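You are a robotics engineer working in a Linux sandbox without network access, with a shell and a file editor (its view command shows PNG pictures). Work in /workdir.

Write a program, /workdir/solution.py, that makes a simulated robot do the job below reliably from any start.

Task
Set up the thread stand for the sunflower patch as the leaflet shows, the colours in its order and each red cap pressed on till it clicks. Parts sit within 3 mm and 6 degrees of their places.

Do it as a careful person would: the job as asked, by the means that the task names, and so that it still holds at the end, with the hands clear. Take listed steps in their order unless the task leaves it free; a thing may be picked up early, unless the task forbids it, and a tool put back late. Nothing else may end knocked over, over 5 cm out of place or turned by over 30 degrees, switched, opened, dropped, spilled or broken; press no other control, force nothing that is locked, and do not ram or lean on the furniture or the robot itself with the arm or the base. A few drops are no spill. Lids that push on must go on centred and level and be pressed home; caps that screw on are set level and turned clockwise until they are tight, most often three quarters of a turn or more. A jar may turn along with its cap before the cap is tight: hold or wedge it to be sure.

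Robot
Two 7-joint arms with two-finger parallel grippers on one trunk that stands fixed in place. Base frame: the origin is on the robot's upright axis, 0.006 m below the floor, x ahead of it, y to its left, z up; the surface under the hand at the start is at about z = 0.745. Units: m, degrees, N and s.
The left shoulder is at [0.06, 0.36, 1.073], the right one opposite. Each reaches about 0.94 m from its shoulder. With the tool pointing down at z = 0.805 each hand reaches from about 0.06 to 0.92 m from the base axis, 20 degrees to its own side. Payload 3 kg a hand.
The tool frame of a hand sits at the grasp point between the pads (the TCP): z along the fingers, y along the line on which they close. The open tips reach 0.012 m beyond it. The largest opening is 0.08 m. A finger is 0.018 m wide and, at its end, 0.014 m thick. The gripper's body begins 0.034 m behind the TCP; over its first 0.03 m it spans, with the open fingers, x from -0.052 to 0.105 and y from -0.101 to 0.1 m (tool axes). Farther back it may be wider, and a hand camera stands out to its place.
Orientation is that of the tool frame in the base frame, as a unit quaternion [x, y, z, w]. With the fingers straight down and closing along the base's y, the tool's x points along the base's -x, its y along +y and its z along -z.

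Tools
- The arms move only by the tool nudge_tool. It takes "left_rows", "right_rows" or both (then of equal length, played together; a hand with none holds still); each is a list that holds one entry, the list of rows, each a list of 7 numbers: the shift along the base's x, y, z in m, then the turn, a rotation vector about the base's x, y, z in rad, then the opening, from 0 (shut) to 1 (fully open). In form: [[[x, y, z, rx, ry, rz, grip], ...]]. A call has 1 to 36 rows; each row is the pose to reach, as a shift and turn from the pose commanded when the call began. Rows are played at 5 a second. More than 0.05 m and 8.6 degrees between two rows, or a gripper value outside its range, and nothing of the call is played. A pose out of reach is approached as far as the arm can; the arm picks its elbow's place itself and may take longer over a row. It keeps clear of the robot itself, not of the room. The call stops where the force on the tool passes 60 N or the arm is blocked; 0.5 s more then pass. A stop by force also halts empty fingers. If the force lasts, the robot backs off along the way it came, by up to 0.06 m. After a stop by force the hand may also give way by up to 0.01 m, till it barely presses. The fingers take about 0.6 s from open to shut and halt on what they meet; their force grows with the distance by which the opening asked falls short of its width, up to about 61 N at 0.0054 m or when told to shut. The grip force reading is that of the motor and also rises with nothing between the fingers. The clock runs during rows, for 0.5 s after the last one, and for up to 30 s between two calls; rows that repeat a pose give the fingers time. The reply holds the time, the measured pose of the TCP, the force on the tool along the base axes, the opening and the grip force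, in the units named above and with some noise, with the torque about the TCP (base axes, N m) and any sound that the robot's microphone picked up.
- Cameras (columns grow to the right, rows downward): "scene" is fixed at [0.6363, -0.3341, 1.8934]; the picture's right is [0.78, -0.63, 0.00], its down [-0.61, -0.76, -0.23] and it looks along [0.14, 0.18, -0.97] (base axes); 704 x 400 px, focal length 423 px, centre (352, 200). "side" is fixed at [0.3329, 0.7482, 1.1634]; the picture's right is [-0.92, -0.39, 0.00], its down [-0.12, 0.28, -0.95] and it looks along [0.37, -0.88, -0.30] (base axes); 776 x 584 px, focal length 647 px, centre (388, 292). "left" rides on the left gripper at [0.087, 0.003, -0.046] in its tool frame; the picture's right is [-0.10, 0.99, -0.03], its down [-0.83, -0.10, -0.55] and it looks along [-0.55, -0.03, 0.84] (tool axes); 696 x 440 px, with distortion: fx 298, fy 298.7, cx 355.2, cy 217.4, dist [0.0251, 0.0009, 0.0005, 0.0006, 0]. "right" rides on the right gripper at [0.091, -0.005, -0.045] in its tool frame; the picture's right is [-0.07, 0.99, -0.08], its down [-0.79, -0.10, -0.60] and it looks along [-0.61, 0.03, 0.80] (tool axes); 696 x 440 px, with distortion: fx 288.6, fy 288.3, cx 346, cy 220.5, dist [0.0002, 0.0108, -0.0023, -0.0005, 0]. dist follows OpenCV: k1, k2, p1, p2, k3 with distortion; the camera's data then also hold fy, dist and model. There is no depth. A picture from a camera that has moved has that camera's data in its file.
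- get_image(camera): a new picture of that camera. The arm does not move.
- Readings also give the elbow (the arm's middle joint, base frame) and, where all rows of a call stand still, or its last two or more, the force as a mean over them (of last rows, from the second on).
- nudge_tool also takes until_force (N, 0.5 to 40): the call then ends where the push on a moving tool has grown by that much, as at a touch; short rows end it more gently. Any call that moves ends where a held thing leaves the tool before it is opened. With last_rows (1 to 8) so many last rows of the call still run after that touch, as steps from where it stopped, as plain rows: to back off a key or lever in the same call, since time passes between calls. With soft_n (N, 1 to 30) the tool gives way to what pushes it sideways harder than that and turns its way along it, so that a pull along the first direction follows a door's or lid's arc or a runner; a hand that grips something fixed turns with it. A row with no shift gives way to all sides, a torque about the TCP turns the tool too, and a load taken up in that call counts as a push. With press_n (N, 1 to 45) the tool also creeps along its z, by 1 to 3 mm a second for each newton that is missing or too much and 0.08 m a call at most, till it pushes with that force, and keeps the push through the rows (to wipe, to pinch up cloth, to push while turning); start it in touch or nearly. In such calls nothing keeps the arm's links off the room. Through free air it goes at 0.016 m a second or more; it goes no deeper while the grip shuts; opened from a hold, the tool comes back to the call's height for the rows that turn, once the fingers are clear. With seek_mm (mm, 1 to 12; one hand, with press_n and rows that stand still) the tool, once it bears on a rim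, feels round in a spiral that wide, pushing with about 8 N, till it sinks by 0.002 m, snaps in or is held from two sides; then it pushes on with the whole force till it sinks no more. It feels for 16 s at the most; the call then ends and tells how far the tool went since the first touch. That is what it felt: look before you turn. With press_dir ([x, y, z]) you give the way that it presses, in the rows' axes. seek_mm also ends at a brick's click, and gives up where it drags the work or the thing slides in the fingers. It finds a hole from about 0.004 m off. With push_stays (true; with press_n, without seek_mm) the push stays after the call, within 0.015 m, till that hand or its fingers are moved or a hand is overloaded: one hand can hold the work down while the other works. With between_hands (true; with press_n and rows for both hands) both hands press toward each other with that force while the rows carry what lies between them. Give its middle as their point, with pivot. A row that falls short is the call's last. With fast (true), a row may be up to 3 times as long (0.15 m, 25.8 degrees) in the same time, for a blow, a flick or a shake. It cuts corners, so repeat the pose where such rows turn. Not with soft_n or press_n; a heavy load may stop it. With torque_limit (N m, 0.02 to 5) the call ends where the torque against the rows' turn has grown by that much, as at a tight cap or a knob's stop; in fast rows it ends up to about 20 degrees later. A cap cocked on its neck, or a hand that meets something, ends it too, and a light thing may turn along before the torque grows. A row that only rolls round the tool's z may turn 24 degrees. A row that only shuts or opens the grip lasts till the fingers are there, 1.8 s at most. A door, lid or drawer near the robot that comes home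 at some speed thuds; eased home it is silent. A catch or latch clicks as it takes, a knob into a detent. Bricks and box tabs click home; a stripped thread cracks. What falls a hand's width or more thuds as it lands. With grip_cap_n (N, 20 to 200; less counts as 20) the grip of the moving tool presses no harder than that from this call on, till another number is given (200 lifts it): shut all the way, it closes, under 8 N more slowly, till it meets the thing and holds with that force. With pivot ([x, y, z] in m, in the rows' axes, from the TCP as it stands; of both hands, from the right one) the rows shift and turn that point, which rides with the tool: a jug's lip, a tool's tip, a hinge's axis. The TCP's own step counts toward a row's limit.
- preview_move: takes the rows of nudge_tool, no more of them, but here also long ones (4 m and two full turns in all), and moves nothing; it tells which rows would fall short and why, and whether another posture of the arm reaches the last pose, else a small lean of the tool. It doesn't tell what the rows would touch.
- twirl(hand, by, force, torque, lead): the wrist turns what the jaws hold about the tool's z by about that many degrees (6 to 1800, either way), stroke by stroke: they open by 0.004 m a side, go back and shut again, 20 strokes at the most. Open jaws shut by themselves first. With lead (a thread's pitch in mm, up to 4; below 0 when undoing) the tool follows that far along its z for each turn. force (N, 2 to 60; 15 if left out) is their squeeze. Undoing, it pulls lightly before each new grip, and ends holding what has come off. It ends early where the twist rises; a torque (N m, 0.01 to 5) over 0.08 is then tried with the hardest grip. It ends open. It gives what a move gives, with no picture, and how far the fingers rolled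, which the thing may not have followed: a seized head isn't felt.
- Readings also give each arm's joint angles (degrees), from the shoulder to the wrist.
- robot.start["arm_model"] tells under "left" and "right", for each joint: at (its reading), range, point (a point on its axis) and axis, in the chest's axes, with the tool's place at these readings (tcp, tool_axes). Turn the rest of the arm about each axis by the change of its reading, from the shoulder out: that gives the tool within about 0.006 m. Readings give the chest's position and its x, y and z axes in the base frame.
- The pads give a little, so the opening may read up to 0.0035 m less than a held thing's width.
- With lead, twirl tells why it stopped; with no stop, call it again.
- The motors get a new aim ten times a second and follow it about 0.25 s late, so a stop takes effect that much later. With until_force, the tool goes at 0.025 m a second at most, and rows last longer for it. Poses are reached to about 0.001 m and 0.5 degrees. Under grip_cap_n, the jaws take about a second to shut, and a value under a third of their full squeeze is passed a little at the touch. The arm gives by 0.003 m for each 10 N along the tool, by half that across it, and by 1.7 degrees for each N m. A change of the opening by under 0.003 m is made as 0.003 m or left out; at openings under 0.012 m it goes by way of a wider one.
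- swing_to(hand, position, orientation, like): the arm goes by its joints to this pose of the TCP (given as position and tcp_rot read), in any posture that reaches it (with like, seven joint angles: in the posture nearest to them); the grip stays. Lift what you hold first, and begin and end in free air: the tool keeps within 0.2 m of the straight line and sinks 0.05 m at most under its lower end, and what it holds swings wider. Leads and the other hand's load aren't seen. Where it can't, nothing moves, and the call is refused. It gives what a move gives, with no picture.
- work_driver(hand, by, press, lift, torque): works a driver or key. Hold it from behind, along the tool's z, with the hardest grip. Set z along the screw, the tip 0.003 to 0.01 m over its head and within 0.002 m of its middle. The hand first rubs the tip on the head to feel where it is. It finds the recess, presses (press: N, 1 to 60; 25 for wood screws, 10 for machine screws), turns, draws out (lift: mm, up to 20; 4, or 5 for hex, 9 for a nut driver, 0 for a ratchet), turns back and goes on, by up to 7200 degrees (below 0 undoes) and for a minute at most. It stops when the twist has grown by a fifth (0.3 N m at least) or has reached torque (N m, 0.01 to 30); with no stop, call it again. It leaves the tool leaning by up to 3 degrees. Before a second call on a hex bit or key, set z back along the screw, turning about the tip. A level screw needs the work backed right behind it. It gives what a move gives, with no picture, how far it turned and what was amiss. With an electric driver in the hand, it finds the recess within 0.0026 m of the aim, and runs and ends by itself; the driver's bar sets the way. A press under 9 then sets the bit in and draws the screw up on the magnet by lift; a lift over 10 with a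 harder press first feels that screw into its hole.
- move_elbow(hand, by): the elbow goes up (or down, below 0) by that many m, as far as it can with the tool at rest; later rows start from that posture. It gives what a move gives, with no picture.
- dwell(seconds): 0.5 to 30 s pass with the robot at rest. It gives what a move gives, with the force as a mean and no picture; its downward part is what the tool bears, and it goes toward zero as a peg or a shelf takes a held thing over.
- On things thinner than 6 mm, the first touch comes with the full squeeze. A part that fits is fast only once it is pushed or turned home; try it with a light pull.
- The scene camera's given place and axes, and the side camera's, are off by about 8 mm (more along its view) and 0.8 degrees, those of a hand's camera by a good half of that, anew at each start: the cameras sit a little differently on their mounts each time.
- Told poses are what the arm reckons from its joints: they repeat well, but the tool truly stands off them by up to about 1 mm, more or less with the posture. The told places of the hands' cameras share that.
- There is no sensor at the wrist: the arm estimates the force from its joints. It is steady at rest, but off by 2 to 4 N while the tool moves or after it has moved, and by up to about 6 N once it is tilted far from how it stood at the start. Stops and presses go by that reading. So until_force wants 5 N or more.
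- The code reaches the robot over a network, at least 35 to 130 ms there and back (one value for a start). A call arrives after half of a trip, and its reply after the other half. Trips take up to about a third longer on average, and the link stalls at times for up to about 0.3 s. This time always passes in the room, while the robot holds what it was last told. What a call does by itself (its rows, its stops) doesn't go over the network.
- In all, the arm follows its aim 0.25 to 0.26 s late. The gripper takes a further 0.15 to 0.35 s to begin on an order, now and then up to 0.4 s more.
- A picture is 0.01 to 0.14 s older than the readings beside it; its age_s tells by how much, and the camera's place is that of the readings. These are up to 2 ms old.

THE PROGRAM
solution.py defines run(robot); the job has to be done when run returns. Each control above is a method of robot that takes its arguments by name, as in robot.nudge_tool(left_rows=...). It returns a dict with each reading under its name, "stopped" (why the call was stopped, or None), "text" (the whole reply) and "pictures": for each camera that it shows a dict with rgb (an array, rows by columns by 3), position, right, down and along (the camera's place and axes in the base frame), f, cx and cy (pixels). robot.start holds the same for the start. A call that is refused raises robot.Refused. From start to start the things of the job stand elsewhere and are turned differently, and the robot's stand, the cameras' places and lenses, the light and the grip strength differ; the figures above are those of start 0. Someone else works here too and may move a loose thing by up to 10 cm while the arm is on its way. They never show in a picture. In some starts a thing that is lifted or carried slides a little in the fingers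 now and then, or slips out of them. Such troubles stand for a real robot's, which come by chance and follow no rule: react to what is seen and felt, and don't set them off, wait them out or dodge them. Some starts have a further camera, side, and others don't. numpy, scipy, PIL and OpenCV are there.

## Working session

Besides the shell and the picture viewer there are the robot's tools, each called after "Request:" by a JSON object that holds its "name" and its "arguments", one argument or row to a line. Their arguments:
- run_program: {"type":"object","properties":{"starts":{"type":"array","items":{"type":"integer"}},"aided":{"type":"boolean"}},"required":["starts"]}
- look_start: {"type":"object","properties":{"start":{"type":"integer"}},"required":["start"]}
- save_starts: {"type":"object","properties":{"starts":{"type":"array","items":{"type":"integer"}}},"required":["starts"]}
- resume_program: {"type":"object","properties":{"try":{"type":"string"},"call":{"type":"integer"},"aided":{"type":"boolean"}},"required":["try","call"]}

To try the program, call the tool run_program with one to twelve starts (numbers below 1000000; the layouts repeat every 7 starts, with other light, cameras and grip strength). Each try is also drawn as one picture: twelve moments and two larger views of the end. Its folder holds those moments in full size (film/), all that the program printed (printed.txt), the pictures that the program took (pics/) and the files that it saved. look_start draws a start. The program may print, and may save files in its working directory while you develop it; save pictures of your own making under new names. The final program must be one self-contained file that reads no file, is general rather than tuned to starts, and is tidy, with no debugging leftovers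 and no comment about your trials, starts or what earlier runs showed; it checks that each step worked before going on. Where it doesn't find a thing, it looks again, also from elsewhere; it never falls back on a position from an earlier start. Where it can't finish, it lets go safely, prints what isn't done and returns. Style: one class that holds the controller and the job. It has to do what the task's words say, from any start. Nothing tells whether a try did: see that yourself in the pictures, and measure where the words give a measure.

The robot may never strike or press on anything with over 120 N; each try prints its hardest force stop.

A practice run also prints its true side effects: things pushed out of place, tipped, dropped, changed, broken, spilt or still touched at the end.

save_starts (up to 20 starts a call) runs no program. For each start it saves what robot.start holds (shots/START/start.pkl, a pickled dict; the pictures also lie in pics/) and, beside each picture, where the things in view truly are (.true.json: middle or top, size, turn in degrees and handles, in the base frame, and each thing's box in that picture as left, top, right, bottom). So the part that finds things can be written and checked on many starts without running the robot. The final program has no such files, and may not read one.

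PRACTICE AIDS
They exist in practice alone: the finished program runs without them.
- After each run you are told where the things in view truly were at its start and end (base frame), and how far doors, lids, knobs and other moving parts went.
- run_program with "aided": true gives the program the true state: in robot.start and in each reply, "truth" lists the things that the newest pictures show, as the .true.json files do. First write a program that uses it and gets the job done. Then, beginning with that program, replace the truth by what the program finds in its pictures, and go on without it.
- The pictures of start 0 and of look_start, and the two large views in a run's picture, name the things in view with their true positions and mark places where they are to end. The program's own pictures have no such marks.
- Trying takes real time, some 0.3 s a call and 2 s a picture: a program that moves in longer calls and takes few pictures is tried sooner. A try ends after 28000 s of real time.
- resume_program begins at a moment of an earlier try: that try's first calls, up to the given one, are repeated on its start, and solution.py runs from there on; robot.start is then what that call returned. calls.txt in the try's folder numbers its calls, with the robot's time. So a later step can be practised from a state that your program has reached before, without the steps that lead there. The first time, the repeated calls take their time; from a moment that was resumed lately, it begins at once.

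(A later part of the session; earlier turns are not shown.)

```bash
cd /workdir && ls && wc -l src/*.py && cat src/10_head.py src/20_geometry.py
```

```text
build.sh
dev
final.py
pics
runs
shots
solution.py
src
start0
v
    51 src/10_head.py
   255 src/20_geometry.py
   155 src/30_vision.py
   251 src/35_detect.py
   202 src/37_fallen.py
   289 src/40_arm.py
   267 src/50_job.py
   143 src/55_plan.py
   123 src/58_track.py
   233 src/60_handle.py
    95 src/90_run.py
  2064 total
"""Sets up the thread stand as its leaflet shows: seats, reels, caps, masts, guide bar.

Parts are measured by fitting their outlines in the pictures of the hand cameras, whose mounts are
calibrated first. The hands lean, with the camera on the upper side, so that they reach farther and
see the held part and its place together from above. Lengths are in m, angles in degrees.
"""
import itertools
import re
from types import SimpleNamespace

import cv2
import numpy as np
from scipy.optimize import linear_sum_assignment
from scipy.spatial import KDTree
from scipy.spatial.transform import Rotation

MM = 0.001
UP = np.array([0.0, 0.0, 1.0])
SIDE = {"left": 1, "right": -1}
FULL_OPENING = 0.08
PICK_GAP, RELEASE_GAP = 5 * MM, 3 * MM
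HOVER = 0.06
TABLE_MIDDLE = np.array([0.66, 0, 0])  # where both arms reach best

# Proportions of the kit in mm. Its true size is measured and scales them all.
KIT = SimpleNamespace(
    plate_x=129.8, plate_y=55.8, plate_h=18.0, plate_round=3.2,
    pitch=60.0, spindle_y=-22.0, spindle_r=3.9, spindle_h=101.0, tip_r=2.5, tip_h=2.5,
    socket_x=92.0, socket_y=36.0, socket_r=11.0, socket_h=40.0, socket_bore=6.2,
    seat_r=22.0, seat_h=11.0, seat_round=1.7, seat_bore=5.2,
    reel_r=19.85, reel_h=62.0, flange_h=3.0, thread_r=17.0, reel_bore=4.5,
    cap_r=13.7, cap_h=13.0, cap_round=2.0, cap_bore=4.2,
    mast_r=5.8, mast_h=156.0, pin_r=4.0, pin_h=16.0, pin_tip=5.0,
    bar_x=110.0, bar_y=9.0, bar_h=13.0, bar_bore=4.1, eye_r=1.7, eye_pitch=40.0,
    block_x=59.8, block_y=29.3, block_h=28.0, block_hole=30.0, block_floor=8.0,
    leaflet_w=435.0, leaflet_h=311.0, leaflet_slope=60.0)

# What marks the inside of an outline, as weights of red, green and blue; ANY takes any contrast.
LIGHT, DARK, RED, WOOD, ANY = range(5)
TONES = np.array([[0.33, 0.34, 0.33], [-0.33, -0.34, -0.33], [1, -0.7, -0.3], [1, 0, -1], [0, 0, 0]])
CHANCE_SUPPORT = 0.3  # so much of an outline finds edges where there is no such thing
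CHANCE_GLEAM = 0.17  # and so much of a rod seems to gleam

# Thread colours: hue, and chroma as a share of white.
THREADS = {"blue": (-138, 0.15), "green": (118, 0.10), "yellow": (42, 0.33), "brown": (22, 0.10),
           "pink": (-20, 0.19), "purple": (-86, 0.11)}
# The leftmost reel's place in the leaflet's drawings (shares of width and height), and the step to the next.
DRAWN_REELS = {"step 3": (0.554, 0.680), "finished": (0.553, 0.202)}
DRAWN_STEP = np.array([0.0433, -0.0085])


# ---------------------------------------------------------------- shapes

def unit(v):
    return v / np.maximum(np.linalg.norm(v, axis=-1, keepdims=True), 1e-12)


def flat(v):
    return np.asarray(v) * [1, 1, 0]


def span(a, b):
    """Distance on the ground plan."""
    return np.linalg.norm((np.asarray(a) - b)[..., :2], axis=-1)


def wrap(angle, period=360):
    return (angle + period / 2) % period - period / 2


def bearing(v):
    return np.degrees(np.arctan2(v[..., 1], v[..., 0]))


def turn(rotvec):
    return Rotation.from_rotvec(rotvec).as_matrix()


def yawed(angle):
    return turn(np.radians(angle) * UP)


def pointing(axis):
    """Axes whose z is the given direction and whose y is level."""
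    return yawed(bearing(axis)) @ turn([0, np.arccos(np.clip(axis[2], -1, 1)), 0])


def lean(thing):
    return np.degrees(np.arccos(np.clip(thing.R[2, 2], -1, 1)))


def rod(r, z0, z1, tone=None, x=0.0, y=0.0, fillet=0.0, weight=1.0):
    return SimpleNamespace(round=True, mid=np.array([x, y, (z0 + z1) / 2]) * MM, tone=tone, weight=weight,
                           half=np.array([r, r, (z1 - z0) / 2]) * MM, fillet=fillet * MM)


def box(hx, hy, z0, z1, tone=None, x=0.0, y=0.0, fillet=0.0, weight=1.0):
    solid = rod(hx, z0, z1, tone, x, y, fillet, weight)
    solid.round, solid.half[1] = False, hy * MM
    return solid


def hole(r, z, x=0.0, y=0.0, weight=1.0):
    return rod(r, z, z, DARK, x, y, weight=weight)


def kit_shapes(k):
    """The solids of each kind of thing, about the middle of its underside."""
    stand = [box(k.plate_x, k.plate_y, 0, k.plate_h, LIGHT, fillet=k.plate_round, weight=0.6)]
    for x in (np.arange(4) - 1.5) * k.pitch:
        stand.append(rod(k.spindle_r, k.plate_h, k.spindle_h - k.tip_h, ANY, x, k.spindle_y))
        stand.append(rod(k.tip_r, k.spindle_h - k.tip_h, k.spindle_h, None, x, k.spindle_y))
    for x in (-k.socket_x, k.socket_x):
        stand.append(rod(k.socket_r, k.plate_h, k.socket_h, None, x, k.socket_y))
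        stand.append(hole(k.socket_bore, k.socket_h, x, k.socket_y))
    bar = [box(k.bar_x, k.bar_y, 0, k.bar_h, ANY, weight=0.1)]
    bar += [hole(k.bar_bore, k.bar_h, x) for x in (-k.socket_x, k.socket_x)]
    bar += [hole(k.eye_r, k.bar_h, x, weight=0.6) for x in (np.arange(4) - 1.5) * k.eye_pitch]
    return {
        "stand": stand,
        "bar": bar,
        "seat": [rod(k.seat_r, 0, k.seat_h, DARK, fillet=k.seat_round), hole(k.seat_bore, k.seat_h, weight=0.3)],
        "cap": [rod(k.cap_r, 0, k.cap_h, RED, fillet=k.cap_round)],
        "reel": [rod(k.reel_r, k.reel_h - k.flange_h, k.reel_h, LIGHT), hole(k.reel_bore, k.reel_h, weight=0.3),
                 rod(k.thread_r, k.flange_h, k.reel_h - k.flange_h), rod(k.reel_r, 0, k.flange_h, LIGHT, weight=0.5)],
        "mast": [rod(k.mast_r, 0, k.mast_h - k.pin_h, ANY), rod(k.pin_r, k.mast_h - k.pin_h, k.mast_h - k.pin_tip, ANY),
                 rod(k.tip_r, k.mast_h - k.pin_tip, k.mast_h)],
        "block": [box(k.block_x, k.block_y, 0, k.block_h, WOOD)],
        "leaflet": [box(k.leaflet_w / 2, k.leaflet_h / 2, -1, 0, LIGHT, y=k.leaflet_h / 2)],
    }


SHAPES = kit_shapes(KIT)
# The parts in the order of the leaflet's steps, with their half sizes in mm.
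PARTS = {"seat": (KIT.seat_r, KIT.seat_r, KIT.seat_h / 2), "reel": (KIT.reel_r, KIT.reel_r, KIT.reel_h / 2),
         "cap": (KIT.cap_r, KIT.cap_r, KIT.cap_h / 2), "mast": (KIT.mast_r, KIT.mast_r, KIT.mast_h / 2),
         "bar": (KIT.bar_x, KIT.bar_y, KIT.bar_h / 2)}
REVERSIBLE = ("seat", "reel", "bar")
RODS = ("mast", "bar")
# How many mm a part must have gone in for it to be let go.
SAFELY_IN = {"seat": 45, "reel": 45, "cap": 3.5, "mast": 7, "bar": 11}


def make(kind, p, R=None, size=1.0):
    return SimpleNamespace(kind=kind, shape=SHAPES[kind], p=np.array(p, float), R=np.eye(3) if R is None else np.array(R),
                           size=size, colour=None, place=None, presses=0, clicked=False)


def altered(original, **changes):
    return SimpleNamespace(**{**vars(original), **changes})


def spot(thing, x=0.0, y=0.0, z=0.0):
    """A point of a thing, given in the kit's mm, in the base frame."""
    return thing.p + thing.R @ np.array([x, y, z]) * MM * thing.size


def middle(part):
    return spot(part, z=PARTS[part.kind][2])


def posed(part, centre, R):
    """A part with its middle at a point, and with these axes."""
    return altered(part, p=centre - R[:, 2] * PARTS[part.kind][2] * MM * part.size, R=R)


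def flipped(part):
    return posed(part, middle(part), part.R * [1, -1, -1])


def places_on(carrier, kind):
    """The places for a kind of part on the stand or the block, from left to right.

    'at' is the part's underside when it is home, 'depth' its way there from the first touch.
    """
    k = KIT
    spindles = [((i - 1.5) * k.pitch, k.spindle_y) for i in range(4)]
    plan, home, entry = {
        ("stand", "seat"): (spindles, k.plate_h, k.spindle_h),
        ("stand", "reel"): (spindles, k.plate_h + k.seat_h, k.spindle_h),
        ("stand", "cap"): (spindles, k.plate_h + k.seat_h + k.reel_h, k.spindle_h),
        ("stand", "mast"): ([(-k.socket_x, k.socket_y), (k.socket_x, k.socket_y)], k.plate_h, k.socket_h),
        ("stand", "bar"): ([(0, k.socket_y)], k.plate_h + k.mast_h - k.pin_h, k.plate_h + k.mast_h),
        ("block", "mast"): ([(-k.block_hole, 0), (k.block_hole, 0)], k.block_floor, k.block_h),
    }[carrier.kind, kind]
    return [SimpleNamespace(carrier=carrier, at=(x, y, home), depth=(entry - home) * MM * carrier.size) for x, y in plan]


def assembly(carrier, parts):
    """A carrier and the parts in its places as one thing."""
    return altered(carrier, shape=carrier.shape + [altered(solid, mid=solid.mid + np.multiply(part.place.at, MM))
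                                                   for part in parts for solid in part.shape])


def finger_shape(opening):
    """Both fingers in the tool frame."""
    y = opening / 2 / MM
    return [solid for s in (1, -1) for solid in (
        box(9, 7.5, -9, 12, y=s * (y + 7.5)), box(10, 8.5, -22, -9, y=s * (y + 13.5)),
        box(11, 13.5, -44, -22, y=s * (y + 13.5)))]


def pack(things):
    """All solids of some things as arrays: middle, axes, half sizes, roundness."""
    rows = [(t.p + t.R @ s.mid * t.size, t.R, (s.half - 0.4 * s.fillet) * t.size, s.round)
            for t in things for s in t.shape if s.half[2] > 0]
    return [np.array(column) for column in zip(*rows)]


def surface_points(shape):
    """Points spread over a shape's faces."""
    points = []
    for solid in (s for s in shape if s.half[2] > 0):
        spacing = np.clip(np.sort(solid.half)[1] / 6, 5 * MM, 20 * MM)
        ticks = [np.linspace(-1, 1, 2 + int(2 * half / spacing)) for half in solid.half]
        grid = np.array(list(itertools.product(*ticks)))
        grid = grid[abs(grid).max(1) == 1]
        if solid.round:
            grid[:, :2] = unit(grid[:, :2]) * abs(grid[:, :2]).max(1)[:, None]
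        points.append(solid.mid + grid * solid.half)
    return np.vstack(points)


SURFACES = {kind: surface_points(shape) for kind, shape in SHAPES.items()}


def surface(*things):
    points = [SURFACES[t.kind] if t.kind in SURFACES else surface_points(t.shape) for t in things]
    return np.vstack([np.zeros((0, 3))] + [t.p + local @ t.R.T * t.size for t, local in zip(things, points)])


def hidden(eye, points, things, grow):
    """Which points lie behind or inside the things, each grown by a margin."""
    if not things or not len(points):
        return np.zeros(len(points), bool)
    mid, axes, half, is_round = pack(things)
    half = (half + grow)[:, None]
    start = np.einsum("sj,sjk->sk", eye - mid, axes)[:, None]
    ray = (points - eye) @ axes + 1e-12
    lo, hi = (-half - start) / ray, (half - start) / ray
    enter, leave = np.minimum(lo, hi).max(2), np.maximum(lo, hi).min(2)
    a, b = (ray[..., :2] ** 2).sum(2), (ray * start)[..., :2].sum(2)
    reach = b * b - a * ((start[..., :2] ** 2).sum(2) - half[..., 0] ** 2)
    root = np.sign(reach) * np.sqrt(abs(reach))
    enter = np.where(is_round[:, None], np.maximum(enter, (-b - root) / a), enter)
    leave = np.where(is_round[:, None], np.minimum(leave, (-b + root) / a), leave)
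    return (np.maximum(enter, 0) < np.minimum(leave, 1)).any(0)


def inside(points, things, grow):
    """Which points lie inside the things, each grown by a margin."""
    mid, axes, half, is_round = pack(things)
    local = abs((points - mid[:, None]) @ axes)
    local[is_round, :, 0] = span(local[is_round], 0)
    return (local < half[:, None] + grow).all(2).any(0)


def solid_outline(solid, eye):
    """Points, tangents and outward directions of a solid's outline, seen from a point in its thing's frame."""
    eye = eye - solid.mid
    half = solid.half - solid.fillet
    if solid.round:
        angle = np.linspace(0, 2 * np.pi, int(np.clip(solid.half[0] / MM * 4, 12, 56)), endpoint=False)
        wall = np.stack([np.cos(angle), np.sin(angle), 0 * angle], 1)
        rim = wall * half
    else:
        wall, rim = [], []
        for axis, sign in itertools.product((0, 1), (1, -1)):
            count = int(np.clip(solid.half[1 - axis] / MM / 2.5, 6, 40))
            for t in np.linspace(-1, 1, count + 2)[1:-1]:
                wall.append(sign * np.eye(3)[axis])
                rim.append((wall[-1] + t * np.eye(3)[1 - axis]) * half)
        wall, rim = np.array(wall), np.array(rim)
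    if solid.half[2] == 0:
        shown = np.full(len(rim), unit(eye)[2] > 0.3)
        return rim[shown] + solid.mid, np.cross(UP, wall)[shown], wall[shown]
    pieces = []
    facing = ((eye - rim) * wall).sum(1) > 0
    for sign in (1, -1):
        shown = facing != (sign * eye[2] > half[2])
        pieces.append((rim[shown] + sign * half * UP, np.cross(UP, wall)[shown], wall[shown] + sign * UP))
    away = np.hypot(eye[0], eye[1])
    if solid.round and away > half[0] and half[2] > 4 * MM:
        heights = np.linspace(-half[2], half[2], int(np.clip(solid.half[2] / MM / 1.5, 3, 30)) + 2)[1:-1, None]
        for sign in (1, -1):
            angle = np.arctan2(eye[1], eye[0]) + sign * np.arccos(half[0] / away)
            out = np.array([np.cos(angle), np.sin(angle), 0])
            pieces.append((out * half + heights * UP, 0 * heights + UP, 0 * heights + out))
    points, tangent, outward = (np.vstack(column) for column in zip(*pieces))
    normal = unit(np.cross(tangent, eye - points))
    normal *= np.sign((normal * outward).sum(1))[:, None]
    return points + solid.mid + solid.fillet * normal, tangent, normal


def outline(thing, eye):
    """Points, tangents, outward directions, tones and weights of a thing's outline in the base frame."""
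    local_eye = (eye - thing.p) @ thing.R / thing.size
    pieces = []
    for solid in thing.shape:
        if solid.tone is not None:
            points, tangent, outward = solid_outline(solid, local_eye)
            pieces.append((thing.p + points @ thing.R.T * thing.size, tangent @ thing.R.T, outward @ thing.R.T,
                           np.full(len(points), solid.tone), np.full(len(points), solid.weight)))
    return [np.concatenate(column) for column in zip(*pieces)]
```

```bash
cd /workdir && cat src/40_arm.py src/50_job.py
```

```text
# ---------------------------------------------------------------- arm geometry
# A pose is x, y, z of the TCP, then heading (where the camera stands and the fingers lean to),
# pitch (the fingers' lean from the vertical) and roll (about the heading).

FINGERS_DOWN = np.diag([1.0, -1.0, -1.0])
FINGERTIP_EDGE = np.array([-9, 0, 12]) * MM
WRIST = 0.207
HAND_BODY = [box(24, 102, -60, -34), box(32, 102, -104, -60), box(16, 28, -100, -42, x=-36),
             box(19, 22, -76, -32, x=92), box(30, 8, -104, -62, x=56), box(62, 62, -270, -104)]


def attitude(poses):
    poses = np.asarray(poses, float)
    angles = np.stack([poses[..., 3], poses[..., 5], -poses[..., 4]], -1)
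    return Rotation.from_euler("ZXY", angles, degrees=True).as_matrix() @ FINGERS_DOWN


def pose_of(p, R, near_heading=0):
    heading = near_heading + wrap(bearing(R[..., 1]) + 90 - near_heading)
    pitch, roll = np.degrees([np.arctan2(R[..., 2, 0], -R[..., 2, 2]), np.arcsin(np.clip(-R[..., 2, 1], -1, 1))])
    return np.concatenate([p, np.stack([heading, pitch, roll], -1)], -1)


def shifted(poses, by):
    by = np.asarray(by, float)
    return poses + np.concatenate([by, 0 * by], -1)


def backed(poses, distance):
    """Poses drawn back along the fingers."""
    return shifted(poses, -distance * attitude(poses)[..., 2])


def moved_with(pose, before, after):
    """A pose that keeps its place against a thing that has moved."""
    change = after.R @ before.R.T
    return pose_of(after.p + change @ (pose[:3] - before.p), change @ attitude(pose), pose[3])


def make_arm(start, hand):
    model, chest = start["arm_model"][hand], np.array(start["chest position"])
    p, R = np.array(start[hand + "_position"]), Rotation.from_quat(start[hand + "_tcp_rot"]).as_matrix()
    camera = make_shot(start["pictures"][hand])
    limits = np.radians(np.array(model["range"]) + [5, -5])
    limits[3, 0] = np.radians(34)  # the elbow stays a little bent
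    return SimpleNamespace(
        hand=hand, side=SIDE[hand], at=np.radians(model["at"]), limits=limits, axes=unit(np.array(model["axis"])),
        points=model["point"] + chest, tcp=model["tcp"] + chest,
        tool=Rotation.from_matrix(np.transpose(model["tool_axes"])).as_matrix(),
        camera=camera, camera_p=(camera.eye - p) @ R, camera_R=R.T @ camera.axes,
        aim=pose_of(p, R, 180 * SIDE[hand]), free_moves=4, opening=FULL_OPENING, held=None)


def forward(arm, joints):
    """TCPs, tool axes, and the joints' points and axes for a batch of joint angles."""
    R, t = np.tile(np.eye(3), (len(joints), 1, 1)), np.zeros((len(joints), 3))
    points, axes = [], []
    for point, axis, angle in zip(arm.points, arm.axes, (joints - arm.at).T[..., None, None]):
        points.append(R @ point + t)
        axes.append(R @ axis)
        cross = np.cross(np.eye(3), axis)
        R = R @ (np.eye(3) + np.sin(angle) * cross + (1 - np.cos(angle)) * (cross @ cross))
        t = points[-1] - R @ point
    return R @ arm.tcp + t, R @ arm.tool, np.stack(points, 1), np.stack(axes, 1)


def wound(arm, poses):
    """The poses with their headings counted the way round that the wrist can turn."""
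    poses = np.array(poses, float)
    middle = bearing(poses[..., :3] - arm.points[0]) + 130 * arm.side
    poses[..., 3] = middle + wrap(poses[..., 3] - middle)
    return poses


def strain(arm, poses):
    """How near each pose takes the arm to its limits, from 0 to about 1; infinite if out of reach."""
    result = np.full(len(poses), np.inf)
    near = np.linalg.norm(poses[:, :3] - WRIST * attitude(poses)[:, :, 2] - arm.points[0], axis=1) < 0.81
    if not near.any():
        return result
    p, R = poses[near, :3], attitude(poses[near])
    outward = bearing(p - arm.points[0])
    low, high = arm.limits.T
    joints = np.tile(np.radians([0, 35, 0, 100, 0, 40, 0]), (len(p), 1))
    joints[:, 0] = np.radians(-arm.side * outward)
    twist = arm.side * (poses[near, 3] - outward) - 180
    joints[:, 6] = np.clip(np.radians(twist), low[6], high[6])
    for _ in range(50):
        tcp, tool, points, axes = forward(arm, joints)
        miss = np.hstack([p - tcp, 0.15 * np.cross(tool, R, axis=1).sum(2)])
        jacobian = np.concatenate([np.cross(axes, tcp[:, None] - points), 0.3 * axes], 2)
        for _ in range(2):
            damped = jacobian.transpose(0, 2, 1) @ jacobian + 1e-4 * np.eye(6)
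            step = (jacobian @ np.linalg.solve(damped, miss[..., None]))[..., 0]
            jacobian = jacobian * ~((joints <= low) & (step < 0) | (joints >= high) & (step > 0))[..., None]
        joints = np.clip(joints + step / np.maximum(1, abs(step).max(1) / 0.2)[:, None], low, high)
    room = np.minimum(np.degrees(np.minimum(joints - low, high - joints).min(1)), twist + 215)
    reached = (np.linalg.norm(miss, axis=1) < 0.5 * MM) & ((tool * R).sum((1, 2)) > 2.9)
    result[near] = np.where(reached, np.maximum(1 - room / 25, 0) ** 2, np.inf)
    return result


def hand_at(p, R, opening):
    """A hand as a thing in the room."""
    return SimpleNamespace(kind="hand", shape=finger_shape(opening) + HAND_BODY, p=p, R=R, size=1.0)


def hand_room(frames, opening, obstacles, load=(), tight=False):
    """For each place and axes of the tool, how far hand and load stay from the obstacle points (0.05 at most).

    The fingers are known best and count 4 mm more room than they have; in a tight spot, so does the rest.
    """
    fingers = finger_shape(opening)
    solids = fingers + HAND_BODY + list(load)
    mid, half = (np.array([getattr(s, name) for s in solids])[:, None] for name in ("mid", "half"))
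    credit = 4 * MM * (tight | (np.arange(len(solids)) < len(fingers)))[:, None]
    low, high = (mid - half).min(0) - 0.05, (mid + half).max(0) + 0.05
    result = []
    for p, R in frames:
        local = (obstacles - p) @ R
        local = local[((local > low) & (local < high)).all(1)]
        result.append((np.linalg.norm(np.maximum(abs(local - mid) - half, 0), axis=2) + credit).min(initial=0.05))
    return np.array(result)


def clearance(arm, poses, opening, obstacles, table, load=(), tight=False):
    """Like hand_room, but the forearm counts too, and the table, which only fingers and load may come near."""
    frames = list(zip(poses[:, :3], attitude(poses)))
    result = hand_room(frames, opening, obstacles, load, tight)
    for i, (p, R) in enumerate(frames):
        back = unit(flat(arm.points[0] - p))
        wrist = p - WRIST * R[:, 2] + 0.088 * unit(back - (back @ R[:, 2]) * R[:, 2])
        tall = obstacles[obstacles[:, 2] > wrist[2] - 0.11] - wrist
        forearm = unit(unit(flat(arm.points[0] - wrist)) + 0.3 * UP)
        beside = tall - np.clip(tall @ forearm, 0, 0.35)[:, None] * forearm
        beside = np.hypot(np.maximum(span(beside, 0) - 0.07, 0), beside[:, 2]) - 0.06
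        lowest = min(wrist[2] - 0.06, *(p[2] + s.mid @ R[2] - s.half @ abs(R[2]) for s in HAND_BODY))
        result[i] = min(result[i], beside.min(initial=0.05), lowest - table)
    return result


def crowding(room):
    """The cost of having only so much room."""
    return np.where(room > 4.5 * MM, (6 * MM / np.maximum(room, MM)) ** 2, np.inf)


def fingertip_drop(pitch):
    """How far the fingers' lowest edge lies under the TCP."""
    return abs(attitude([0, 0, 0, 0, pitch, 0])[2]) @ abs(FINGERTIP_EDGE)


def line(a, b, stride):
    """Poses from a (left out) to b, at most a stride and 8 degrees apart."""
    count = int(np.ceil(max(1, np.linalg.norm(b[:3] - a[:3]) / stride, abs(b[3:] - a[3:]).sum() / 8)))
    return list(np.linspace(a, b, count + 1)[1:])


def arc(arm, a, b, stride, bulge):
    """Like a line, but it is the wrist that goes straight, or bulges toward the shoulder."""
    def wrist(poses):
        return -WRIST * flat(attitude(poses)[..., 2])

    for count in itertools.count(len(line(a, b, stride))):
        t = np.linspace(0, 1, count + 1)[:, None]
        poses = a + t * (b - a)
        poses = shifted(poses, (1 - t) * wrist(a) + t * wrist(b) - wrist(poses)
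                        + bulge * np.sin(np.pi * t) * unit(flat(arm.points[0] - poses[:, :3])))
        if np.linalg.norm(np.diff(poses[:, :3], axis=0), axis=1).max() <= stride + 1e-6:
            return list(poses[1:])


# ---------------------------------------------------------------- holding things

def hold_of(thing, p, R):
    """How a thing sits in the frame of a tool, and its width between the fingers."""
    across = abs(R[:, 1] @ thing.R)
    if thing.kind != "bar":
        across[:2] = np.linalg.norm(across[:2]), 0
    return SimpleNamespace(thing=thing, p=(thing.p - p) @ R, R=R.T @ thing.R,
                           width=2 * across @ PARTS[thing.kind] * MM * thing.size)


def reseated(hold, seen, p, R):
    """A hold with its thing where it was seen while the tool was at that place."""
    return altered(hold_of(seen, p, R), thing=hold.thing, width=hold.width)


def carried(hold, p, R):
    """The held thing as it stands in the room when the tool is at that place."""
    return altered(hold.thing, p=p + R @ hold.p, R=R @ hold.R)


def pad_axes(thing, tool):
    """The ways that a held thing can slide: across itself, into the pads, along itself."""
    across = unit(np.cross(tool[:, 1], thing.R[:, 2] + 0.01 * tool[:, 2]))
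    return np.stack([across, tool[:, 1], np.cross(across, tool[:, 1])], 1)


def fit_held(shots, thing):
    """A held thing fitted to pictures, the first of which is that of the hand that holds it."""
    freedom = 2, 0.5, 2 * (thing.kind != "mast"), 0.3, 2, 0.3, 0
    return fit(shots, thing, [], freedom, (4, 3, 2), shots[0].p, pad_axes(thing, shots[0].R))


def hold_at(thing, point, pitch):
    """The hold with the TCP at a point in a thing's own frame, and the hand so pitched while the thing is upright."""
    upright = altered(thing, p=np.zeros(3), R=np.eye(3))
    return altered(hold_of(upright, np.array(point), attitude([0, 0, 0, 0, pitch, 0])), thing=thing)


def holds(thing):
    """The ways to hold a thing, each with its cost, the best first. The fingers close level."""
    offsets, pitches = [0], (50, 42, 35, 28, 20, 10, 0)
    if thing.kind == "bar":
        offsets, pitches = (0, -25, 25, -50, 50), (30, 20, 10, 0, -10)
    heights = {"reel": KIT.reel_h - np.array([18, 4]), "mast": [KIT.mast_h - 28]}.get(thing.kind, [0])
    options = []
    for offset, pitch, (rank, height) in itertools.product(offsets, pitches, enumerate(heights)):
        height = max(height * MM * thing.size, fingertip_drop(pitch) + 2 * MM)
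        options.append((hold_at(thing, [offset * MM, 0, height], pitch), abs(pitch - 30) / 40 + abs(offset) / 60 + rank))
    return sorted(options, key=lambda option: option[1])


def fallen_grips(thing, table):
    """The ways for level fingers to take a part as it has fallen. A rod taken askew swings into line."""
    along = thing.R[:, 0 if thing.kind == "bar" else 2]
    level = abs(along[2]) < 0.01
    rod_like = thing.kind in RODS
    turns = range(0, 360, 20 if abs(along[2]) > 0.99 else 90 if level and not rod_like else 180)
    skews = (0, -20, 20, -40, 40) if level and rod_like else (0,)
    offsets = {"mast": (0, -30, 30, -55, 55), "bar": (0, -40, 40, -70, 70), "reel": (0, -13, 13, -29, 29)}.get(thing.kind, (0,))
    for angle, skew, offset, pitch in itertools.product(turns, skews, offsets, (-10, 0, 15, 30, 42, 50)):
        point = middle(thing) + offset * MM * thing.size * along
        lined_up = altered(thing, p=point + yawed(skew) @ (thing.p - point), R=yawed(skew) @ thing.R)
        for bite in {min(depth, point[2] - table - 1 * MM) for depth in (11 * MM, 4.5 * MM)}:
            pose = np.array([*point + (fingertip_drop(pitch) - bite) * UP, bearing(along) + angle + skew, pitch, 0])
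            hold = altered(hold_of(lined_up, pose[:3], attitude(pose)), thing=thing)
            swath = (hold.width + 0.03 * abs(np.sin(np.radians(skew)))) / np.cos(np.radians(skew))
            if offset == 0 or angle % 180 == 0:
                yield SimpleNamespace(pose=pose, hold=hold, opening=swath + 2 * PICK_GAP, swung=lined_up if skew else None,
                                      cost=abs(pitch - 15) / 60 + abs(skew) / 15 + abs(offset) / 100 - 50 * bite)


def second_holds(first):
    """The holds by which the other hand can take a held part: cost, hold, and its place in the first tool's frame."""
    origin, axes = np.zeros(3), np.eye(3)
    thing = carried(first, origin, axes)
    first_hand = surface(hand_at(origin, axes, first.width))
    first_hand = first_hand[np.linalg.norm(first_hand, axis=1) < 0.2]
    options = []
    for (hold, cost), way_up in itertools.product(holds(first.thing), [thing, flipped(thing)][:1 + (thing.kind in REVERSIBLE)]):
        tools = [way_up.R @ yawed(spin) @ hold.R.T for spin in range(0, 360, 180 if thing.kind == "bar" else 15)]
        frames = [(way_up.p - R @ hold.p, R) for R in tools if R[2, 2] < 0.3]
        costs = cost + crowding(np.minimum(*(hand_room(frames, hold.width + gap, first_hand) for gap in (0, 2 * PICK_GAP))))
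        options += [SimpleNamespace(cost=c, hold=hold, p=p, R=R) for c, (p, R) in zip(costs, frames) if c < np.inf]
    return sorted(options, key=lambda option: option.cost)


def hand_poses(arm, hold, p, R):
    """All poses in which a hold has its thing at that place; turning it about its axis changes nothing."""
    spins = np.radians(np.arange(0, 360, 180 if hold.thing.kind == "bar" else 10))
    tool = R @ turn(spins[:, None] * UP) @ hold.R.T
    return wound(arm, pose_of(p - tool @ hold.p, tool))


def nearest_pose(hold, p, R, pose):
    """The pose that has the held thing at that place with the least turn from a given pose."""
    change = R.T @ attitude(pose) @ hold.R
    spin = np.degrees(np.arctan2(change[1, 0] - change[0, 1], change[0, 0] + change[1, 1]))
    tool = R @ yawed(180 * round(spin / 180) if hold.thing.kind == "bar" else spin) @ hold.R.T
    return pose_of(p - tool @ hold.p, tool, pose[3])


def sag(thing):
    """How far a thing may slide down in the fingers and still be held."""
    return min(0.8 * PARTS[thing.kind][2] * MM, 0.03)


def load_boxes(hold):
    """Boxes in the tool frame that cover a held thing, also if it should sag."""
    if hold is None:
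        return []
    points = surface(carried(hold, np.zeros(3), np.eye(3)))
    points = np.vstack([points, points - sag(hold.thing) * hold.R[:, 2]])
    points = points[np.argsort(points @ hold.R[:, 0 if hold.thing.kind == "bar" else 2])]
    return [SimpleNamespace(mid=(part.min(0) + part.max(0)) / 2, half=np.ptp(part, axis=0) / 2)
            for part in np.array_split(points, 8)]


class ThreadStandJob:
    """The controller of both arms, and the job that they do."""

    def __init__(self, robot):
        self.robot = robot
        self.readings = dict(robot.start)
        self.arms = [make_arm(robot.start, hand) for hand in SIDE]
        self.mount_errors = {hand: np.zeros(6) for hand in SIDE}
        self.calibrated = False
        self.table, self.size = 0.745, 1.0
        self.things = []
        self.stand, self.block = None, None
        self.working = None
        self.work_area = None
        self.order = []
        self.clicks = 0

    def note(self, *words):
        pass

    # ------------------------------------------------------------ moving

    def measured(self, arm):
        R = Rotation.from_quat(self.readings[arm.hand + "_tcp_rot"]).as_matrix()
        return pose_of(self.readings[arm.hand + "_position"], R, arm.aim[3])

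    def width(self, arm):
        return self.readings[arm.hand + "_gripper_width"]

    def rows(self, arm, poses):
        poses = np.array(poses)
        turns = Rotation.from_matrix(attitude(poses) @ attitude(arm.aim).T).as_rotvec()
        grip = np.full((len(poses), 1), np.clip(arm.opening / FULL_OPENING, 0, 1))
        return {arm.hand + "_rows": [np.hstack([poses[:, :3] - arm.aim[:3], turns, grip]).tolist()]}

    def play(self, arm, poses, **options):
        """Plays poses as rows; tells whether the hand got to the last one."""
        for first in range(0, len(poses), 36):
            batch = poses[first:first + 36]
            reply = self.robot.nudge_tool(**self.rows(arm, batch), **options)
            self.readings.update(reply)
            self.clicks += bool(re.search(r"heard:.*(snap|click)", reply["text"]))
            if "left the tool" in reply["text"]:
                self.readings.update(self.robot.dwell(seconds=2))  # the fingers shut, the thing comes to rest
            arm.aim = min(batch[::-1], key=lambda pose: np.linalg.norm(pose[:3] - self.measured(arm)[:3])
                          + abs(wrap(pose[3] - self.measured(arm)[3])) * MM)
            miss = self.measured(arm) - batch[-1]
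            if reply["stopped"] or "press_n" in options or np.linalg.norm(miss[:3]) > 2.5 * MM:
                arm.aim, arm.free_moves = self.measured(arm), 0
                if reply["stopped"] or "out of reach" in reply["text"]:
                    return False
            else:
                # The hand settles a little off its aim, anew each time: the mean miss tells the true aim.
                arm.free_moves += 1
                arm.aim = batch[-1] + miss / min(arm.free_moves, 6)
        return True

    def glide(self, arm, pose, stride=0.02, **options):
        return self.play(arm, line(arm.aim, pose, stride), **options)

    def set_fingers(self, arm, opening, **options):
        arm.opening = opening
        self.play(arm, [arm.aim] * 2, **options)

    def others(self, *left_out):
        """The things that stand in the room, but for the given ones."""
        held = [arm.held.thing for arm in self.arms if arm.held]
        return [t for t in self.things if not any(t is other for other in (*left_out, *held))]

    def partner(self, arm):
        return next(other for other in self.arms if other is not arm)

    def in_hand(self, arm):
        """The held thing as it stands in the room."""
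        now = self.measured(arm)
        return carried(arm.held, now[:3], attitude(now))

    def loads(self):
        return [self.in_hand(arm) for arm in self.arms if arm.held]

    def busy_hand(self, arm):
        """A hand that holds something stays where it is: a list with that hand, or else an empty one."""
        now = self.measured(arm)
        return [hand_at(now[:3], attitude(now), self.width(arm))] if arm.held else []

    def obstacles(self, arm):
        other = self.partner(arm)
        return surface(*self.others(), *self.busy_hand(other), *([self.in_hand(other)] if other.held else []))

    def route(self, arm, start, goal, stride):
        """Poses that go up, across and down, within reach and just high enough to clear everything."""
        obstacles, load = self.obstacles(arm), load_boxes(arm.held)
        for z in min(start[2], goal[2]) + np.arange(0, 0.36, 0.012):
            a, b = (shifted(pose, max(z - pose[2], 0) * UP) for pose in (start, goal))
            for bulge in (0, 0.04, 0.08, 0.14, 0):
                across = np.array([a] + arc(arm, a, b, 0.02, bulge))
                if np.isfinite(strain(arm, across[2:-2:2])).all():
                    break
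            if clearance(arm, across, arm.opening, obstacles, self.table, load).min() > 0.018:
                break
        legs = [line(start, a, stride), arc(arm, a, b, stride, bulge), line(b, goal, stride / 2)]
        return [pose for leg in legs for pose in leg + leg[-1:] * (len(leg) > 1)]

    def travel(self, arm, goal):
        """Takes a hand through free air, once the other one, if it is empty, is out of the way."""
        if not self.partner(arm).held:
            self.park(self.partner(arm))
            self.working = arm
        return self.play(arm, self.route(arm, arm.aim, goal, 0.025 if arm.held else 0.045))

    def park(self, arm):
        rest = np.array([0.45, 0.48 * arm.side, self.table + 0.3, 60 * arm.side, 10, 0])
        if not self.calibrated:
            rest[3] = arm.aim[3]
        if span(arm.aim[:3], rest[:3]) > 0.02:
            self.play(arm, self.route(arm, arm.aim, rest, 0.045))

    # ------------------------------------------------------------ looking

    def look(self, arm):
        shot = make_shot(self.robot.get_image(camera=arm.hand)["pictures"][arm.hand], arm.hand)
        shot.told_eye, shot.told_axes = shot.eye, shot.axes
        shot.R = shot.axes @ arm.camera_R.T
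        shot.p = shot.eye - shot.R @ arm.camera_p
        shot.fingers = [SimpleNamespace(kind="fingers", shape=finger_shape(self.width(arm)), p=shot.p, R=shot.R, size=1),
                        *self.busy_hand(self.partner(arm))]
        if self.calibrated:
            shot.slack = 1.5 * MM
        remount(shot, self.mount_errors[arm.hand])
        return shot

    def view_pose(self, arm, target, distance, heading, pitch):
        """The pose that has the target a little above the middle of the hand's picture."""
        pose = np.array([0, 0, 0, heading, pitch, 0], float)
        pose[:3] = target - attitude(pose) @ (arm.camera_p + arm.camera_R @ unit(np.array([0, -0.12, 1])) * distance)
        return pose

    def look_at(self, target, distance, direction, arms=None, unlike=()):
        """A picture of a point from about that far and along about that direction, or None.

        unlike: pictures whose viewpoints are not to be taken again.
        """
        options = []
        for arm in arms or [arm for arm in self.arms if arm.held] or self.arms:
            views = itertools.product(distance * np.array([1, 1.25, 1.6]), range(0, 360, 20), (-45, -30, -15, 0, 15, 25, 35))
            poses = wound(arm, [self.view_pose(arm, target, *view) for view in views])
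            eyes = poses[:, :3] + attitude(poses) @ arm.camera_p
            cost = (strain(arm, poses) + 4 * np.linalg.norm((target - eyes) / distance - unit(direction), axis=1)
                    + abs(poses[:, 3] - arm.aim[3]) / 200 + span(poses[:, :3], arm.aim[:3])
                    + sum(10 * (np.linalg.norm(unit(target - eyes) - unit(target - shot.eye), axis=1) < 0.35) for shot in unlike))
            obstacles = self.obstacles(arm)
            options += [(c, arm, pose, obstacles) for c, pose in zip(cost, poses) if c < np.inf and pose[2] > self.table + 0.06]
        for _, arm, pose, obstacles in sorted(options, key=lambda option: option[0])[:60]:
            if clearance(arm, pose[None], arm.opening, obstacles, self.table, load_boxes(arm.held))[0] > 0.03:
                self.travel(arm, pose)
                return self.look(arm)
        return None

    def look_around(self, target, distance):
        """Pictures of a point from three sides."""
        shots = []
        for direction in ([0.2, 0, -1], [0.4, 0.55, -1], [0.4, -0.55, -1]):
            shot = self.look_at(target, distance, direction, unlike=shots)
            if shot:
                shots.append(altered(shot, fingers=shot.fingers + self.loads()))
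        return shots

    def sweep(self, y):
        """Pictures of each half of the table by its own hand, from three sides."""
        shots = []
        for arm in self.arms:
            views = [(0.78, 0, 0.45, 175, 5), (0.62, 0.12, 0.38, 95, 25), (0.74, 0, 0.36, 10, 30)]
            for x, outward, distance, heading, pitch in views if abs(arm.aim[3]) > 90 else views[::-1]:
                target = np.array([x, (y + outward) * arm.side, self.table])
                self.travel(arm, self.view_pose(arm, target, distance, heading * arm.side, pitch))
                shots.append(self.look(arm))
        return shots

    def take_stock(self, shots):
        """Lists what stands on the table; tells whether the whole kit is among it."""
        self.things = []
        complete = True
        for kind, count in (("stand", 1), ("block", 1), ("reel", 4), ("seat", 4), ("cap", 4), ("bar", 1)):
            found = detect(shots, kind, self.table, self.size, self.things)
            self.note("stock", kind, [(t.p[:2].round(3), round(t.support, 2)) for t in found])
            self.things += found if kind == "reel" else found[:count]
            complete &= len(found) >= count
        self.stand = next(iter(self.all_of("stand")), None)
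        return complete

    def all_of(self, kind):
        return [t for t in self.things if t.kind == kind]

    def calibrate(self, shots):
        adjust(shots, self.things, self.mount_errors)
        self.table, self.size = self.stand.p[2], self.stand.size
        self.note("calibrated", self.table, self.size, self.mount_errors)

    def level_things(self):
        for thing in self.things:
            thing.p[2] = self.table

    def survey(self):
        """Finds the kit, and calibrates the hand cameras on it."""
        shots = self.sweep(0.18)
        self.table = table_height(shots, self.table)
        self.note("table", self.table)
        self.size = 0.97
        for y in (0.4, 0.05, None):
            complete = self.take_stock(shots)
            if self.stand:
                self.level_things()
                self.calibrate(shots)
                complete = self.take_stock(shots)
            if complete or y is None:
                break
            shots += self.sweep(y)
        if not complete:
            raise RuntimeError("parts of the kit were not found")
        self.calibrated = True
        self.block = block = self.all_of("block")[0]
        loose = list(self.things)
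        self.things += [make("mast", spot(block, x, 0, KIT.block_floor), size=self.size)
                        for x in (-KIT.block_hole, KIT.block_hole)]
        for arm in self.arms[::-1]:
            for sideways in (0.45, -0.15):
                shots.append(self.look_at(self.stand.p + 0.02 * UP, 0.24, [0.2, -sideways * arm.side, -1], [arm]))
        shots = [shot for shot in shots if shot]
        masts, self.things = self.all_of("mast"), loose
        self.level_things()
        self.calibrate(shots)
        self.work_area = cv2.convexHull(np.float32([t.p[:2] for t in self.things]))
        for mast, place in zip(masts, places_on(block, "mast")):
            self.things.append(altered(mast, p=spot(block, *place.at), size=self.size, place=place))
        return shots

    def name_reels(self, shots):
        reels = self.all_of("reel")
        gaps = []
        for reel in reels:
            shares = thread_shares(shots, reel, self.others(reel))
            if shares is None:
                shot = self.look_at(reel.p, 0.25, [0.7, 0, -1])
                shares = thread_shares([shot] if shot else [], reel, self.others(reel))
            gaps.append(colour_gaps(np.ones(3) if shares is None else shares))
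            self.note("reel", reel.p, shares, gaps[-1].round(2))
        for i, j in zip(*linear_sum_assignment(gaps)):
            reels[i].colour = list(THREADS)[j]

    def read_leaflet(self, shots):
        """The colours for spindles 1 to 4, once two pictures more are for them than against."""
        fixed = [make_shot(picture) for name, picture in self.robot.start["pictures"].items() if name not in SIDE]
        readings = [find_leaflet([shot], self.table, self.things) for shot in shots + fixed]
        for sideways in (0, 0.4, -0.4, 0.8, -0.8, None):
            readings = [leaflet for leaflet in readings if leaflet]
            orders = [leaflet.order for leaflet in readings]
            self.note("leaflet", [(t.p.round(3), t.order, round(t.misfit, 2)) for t in readings])
            for leaflet in readings:
                if 2 * orders.count(leaflet.order) >= len(orders) + 2:
                    self.things.append(leaflet)
                    return leaflet.order
            if sideways is not None:
                target = spot(readings[0], 30, 110) if readings else np.array([1.05, sideways / 2, self.table + 0.1])
                shot = self.look_at(target, 0.5, [1, sideways, -0.8])
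                readings.append(shot and find_leaflet([shot], self.table, self.things, readings[:1]))
        raise RuntimeError("the leaflet could not be read")
```

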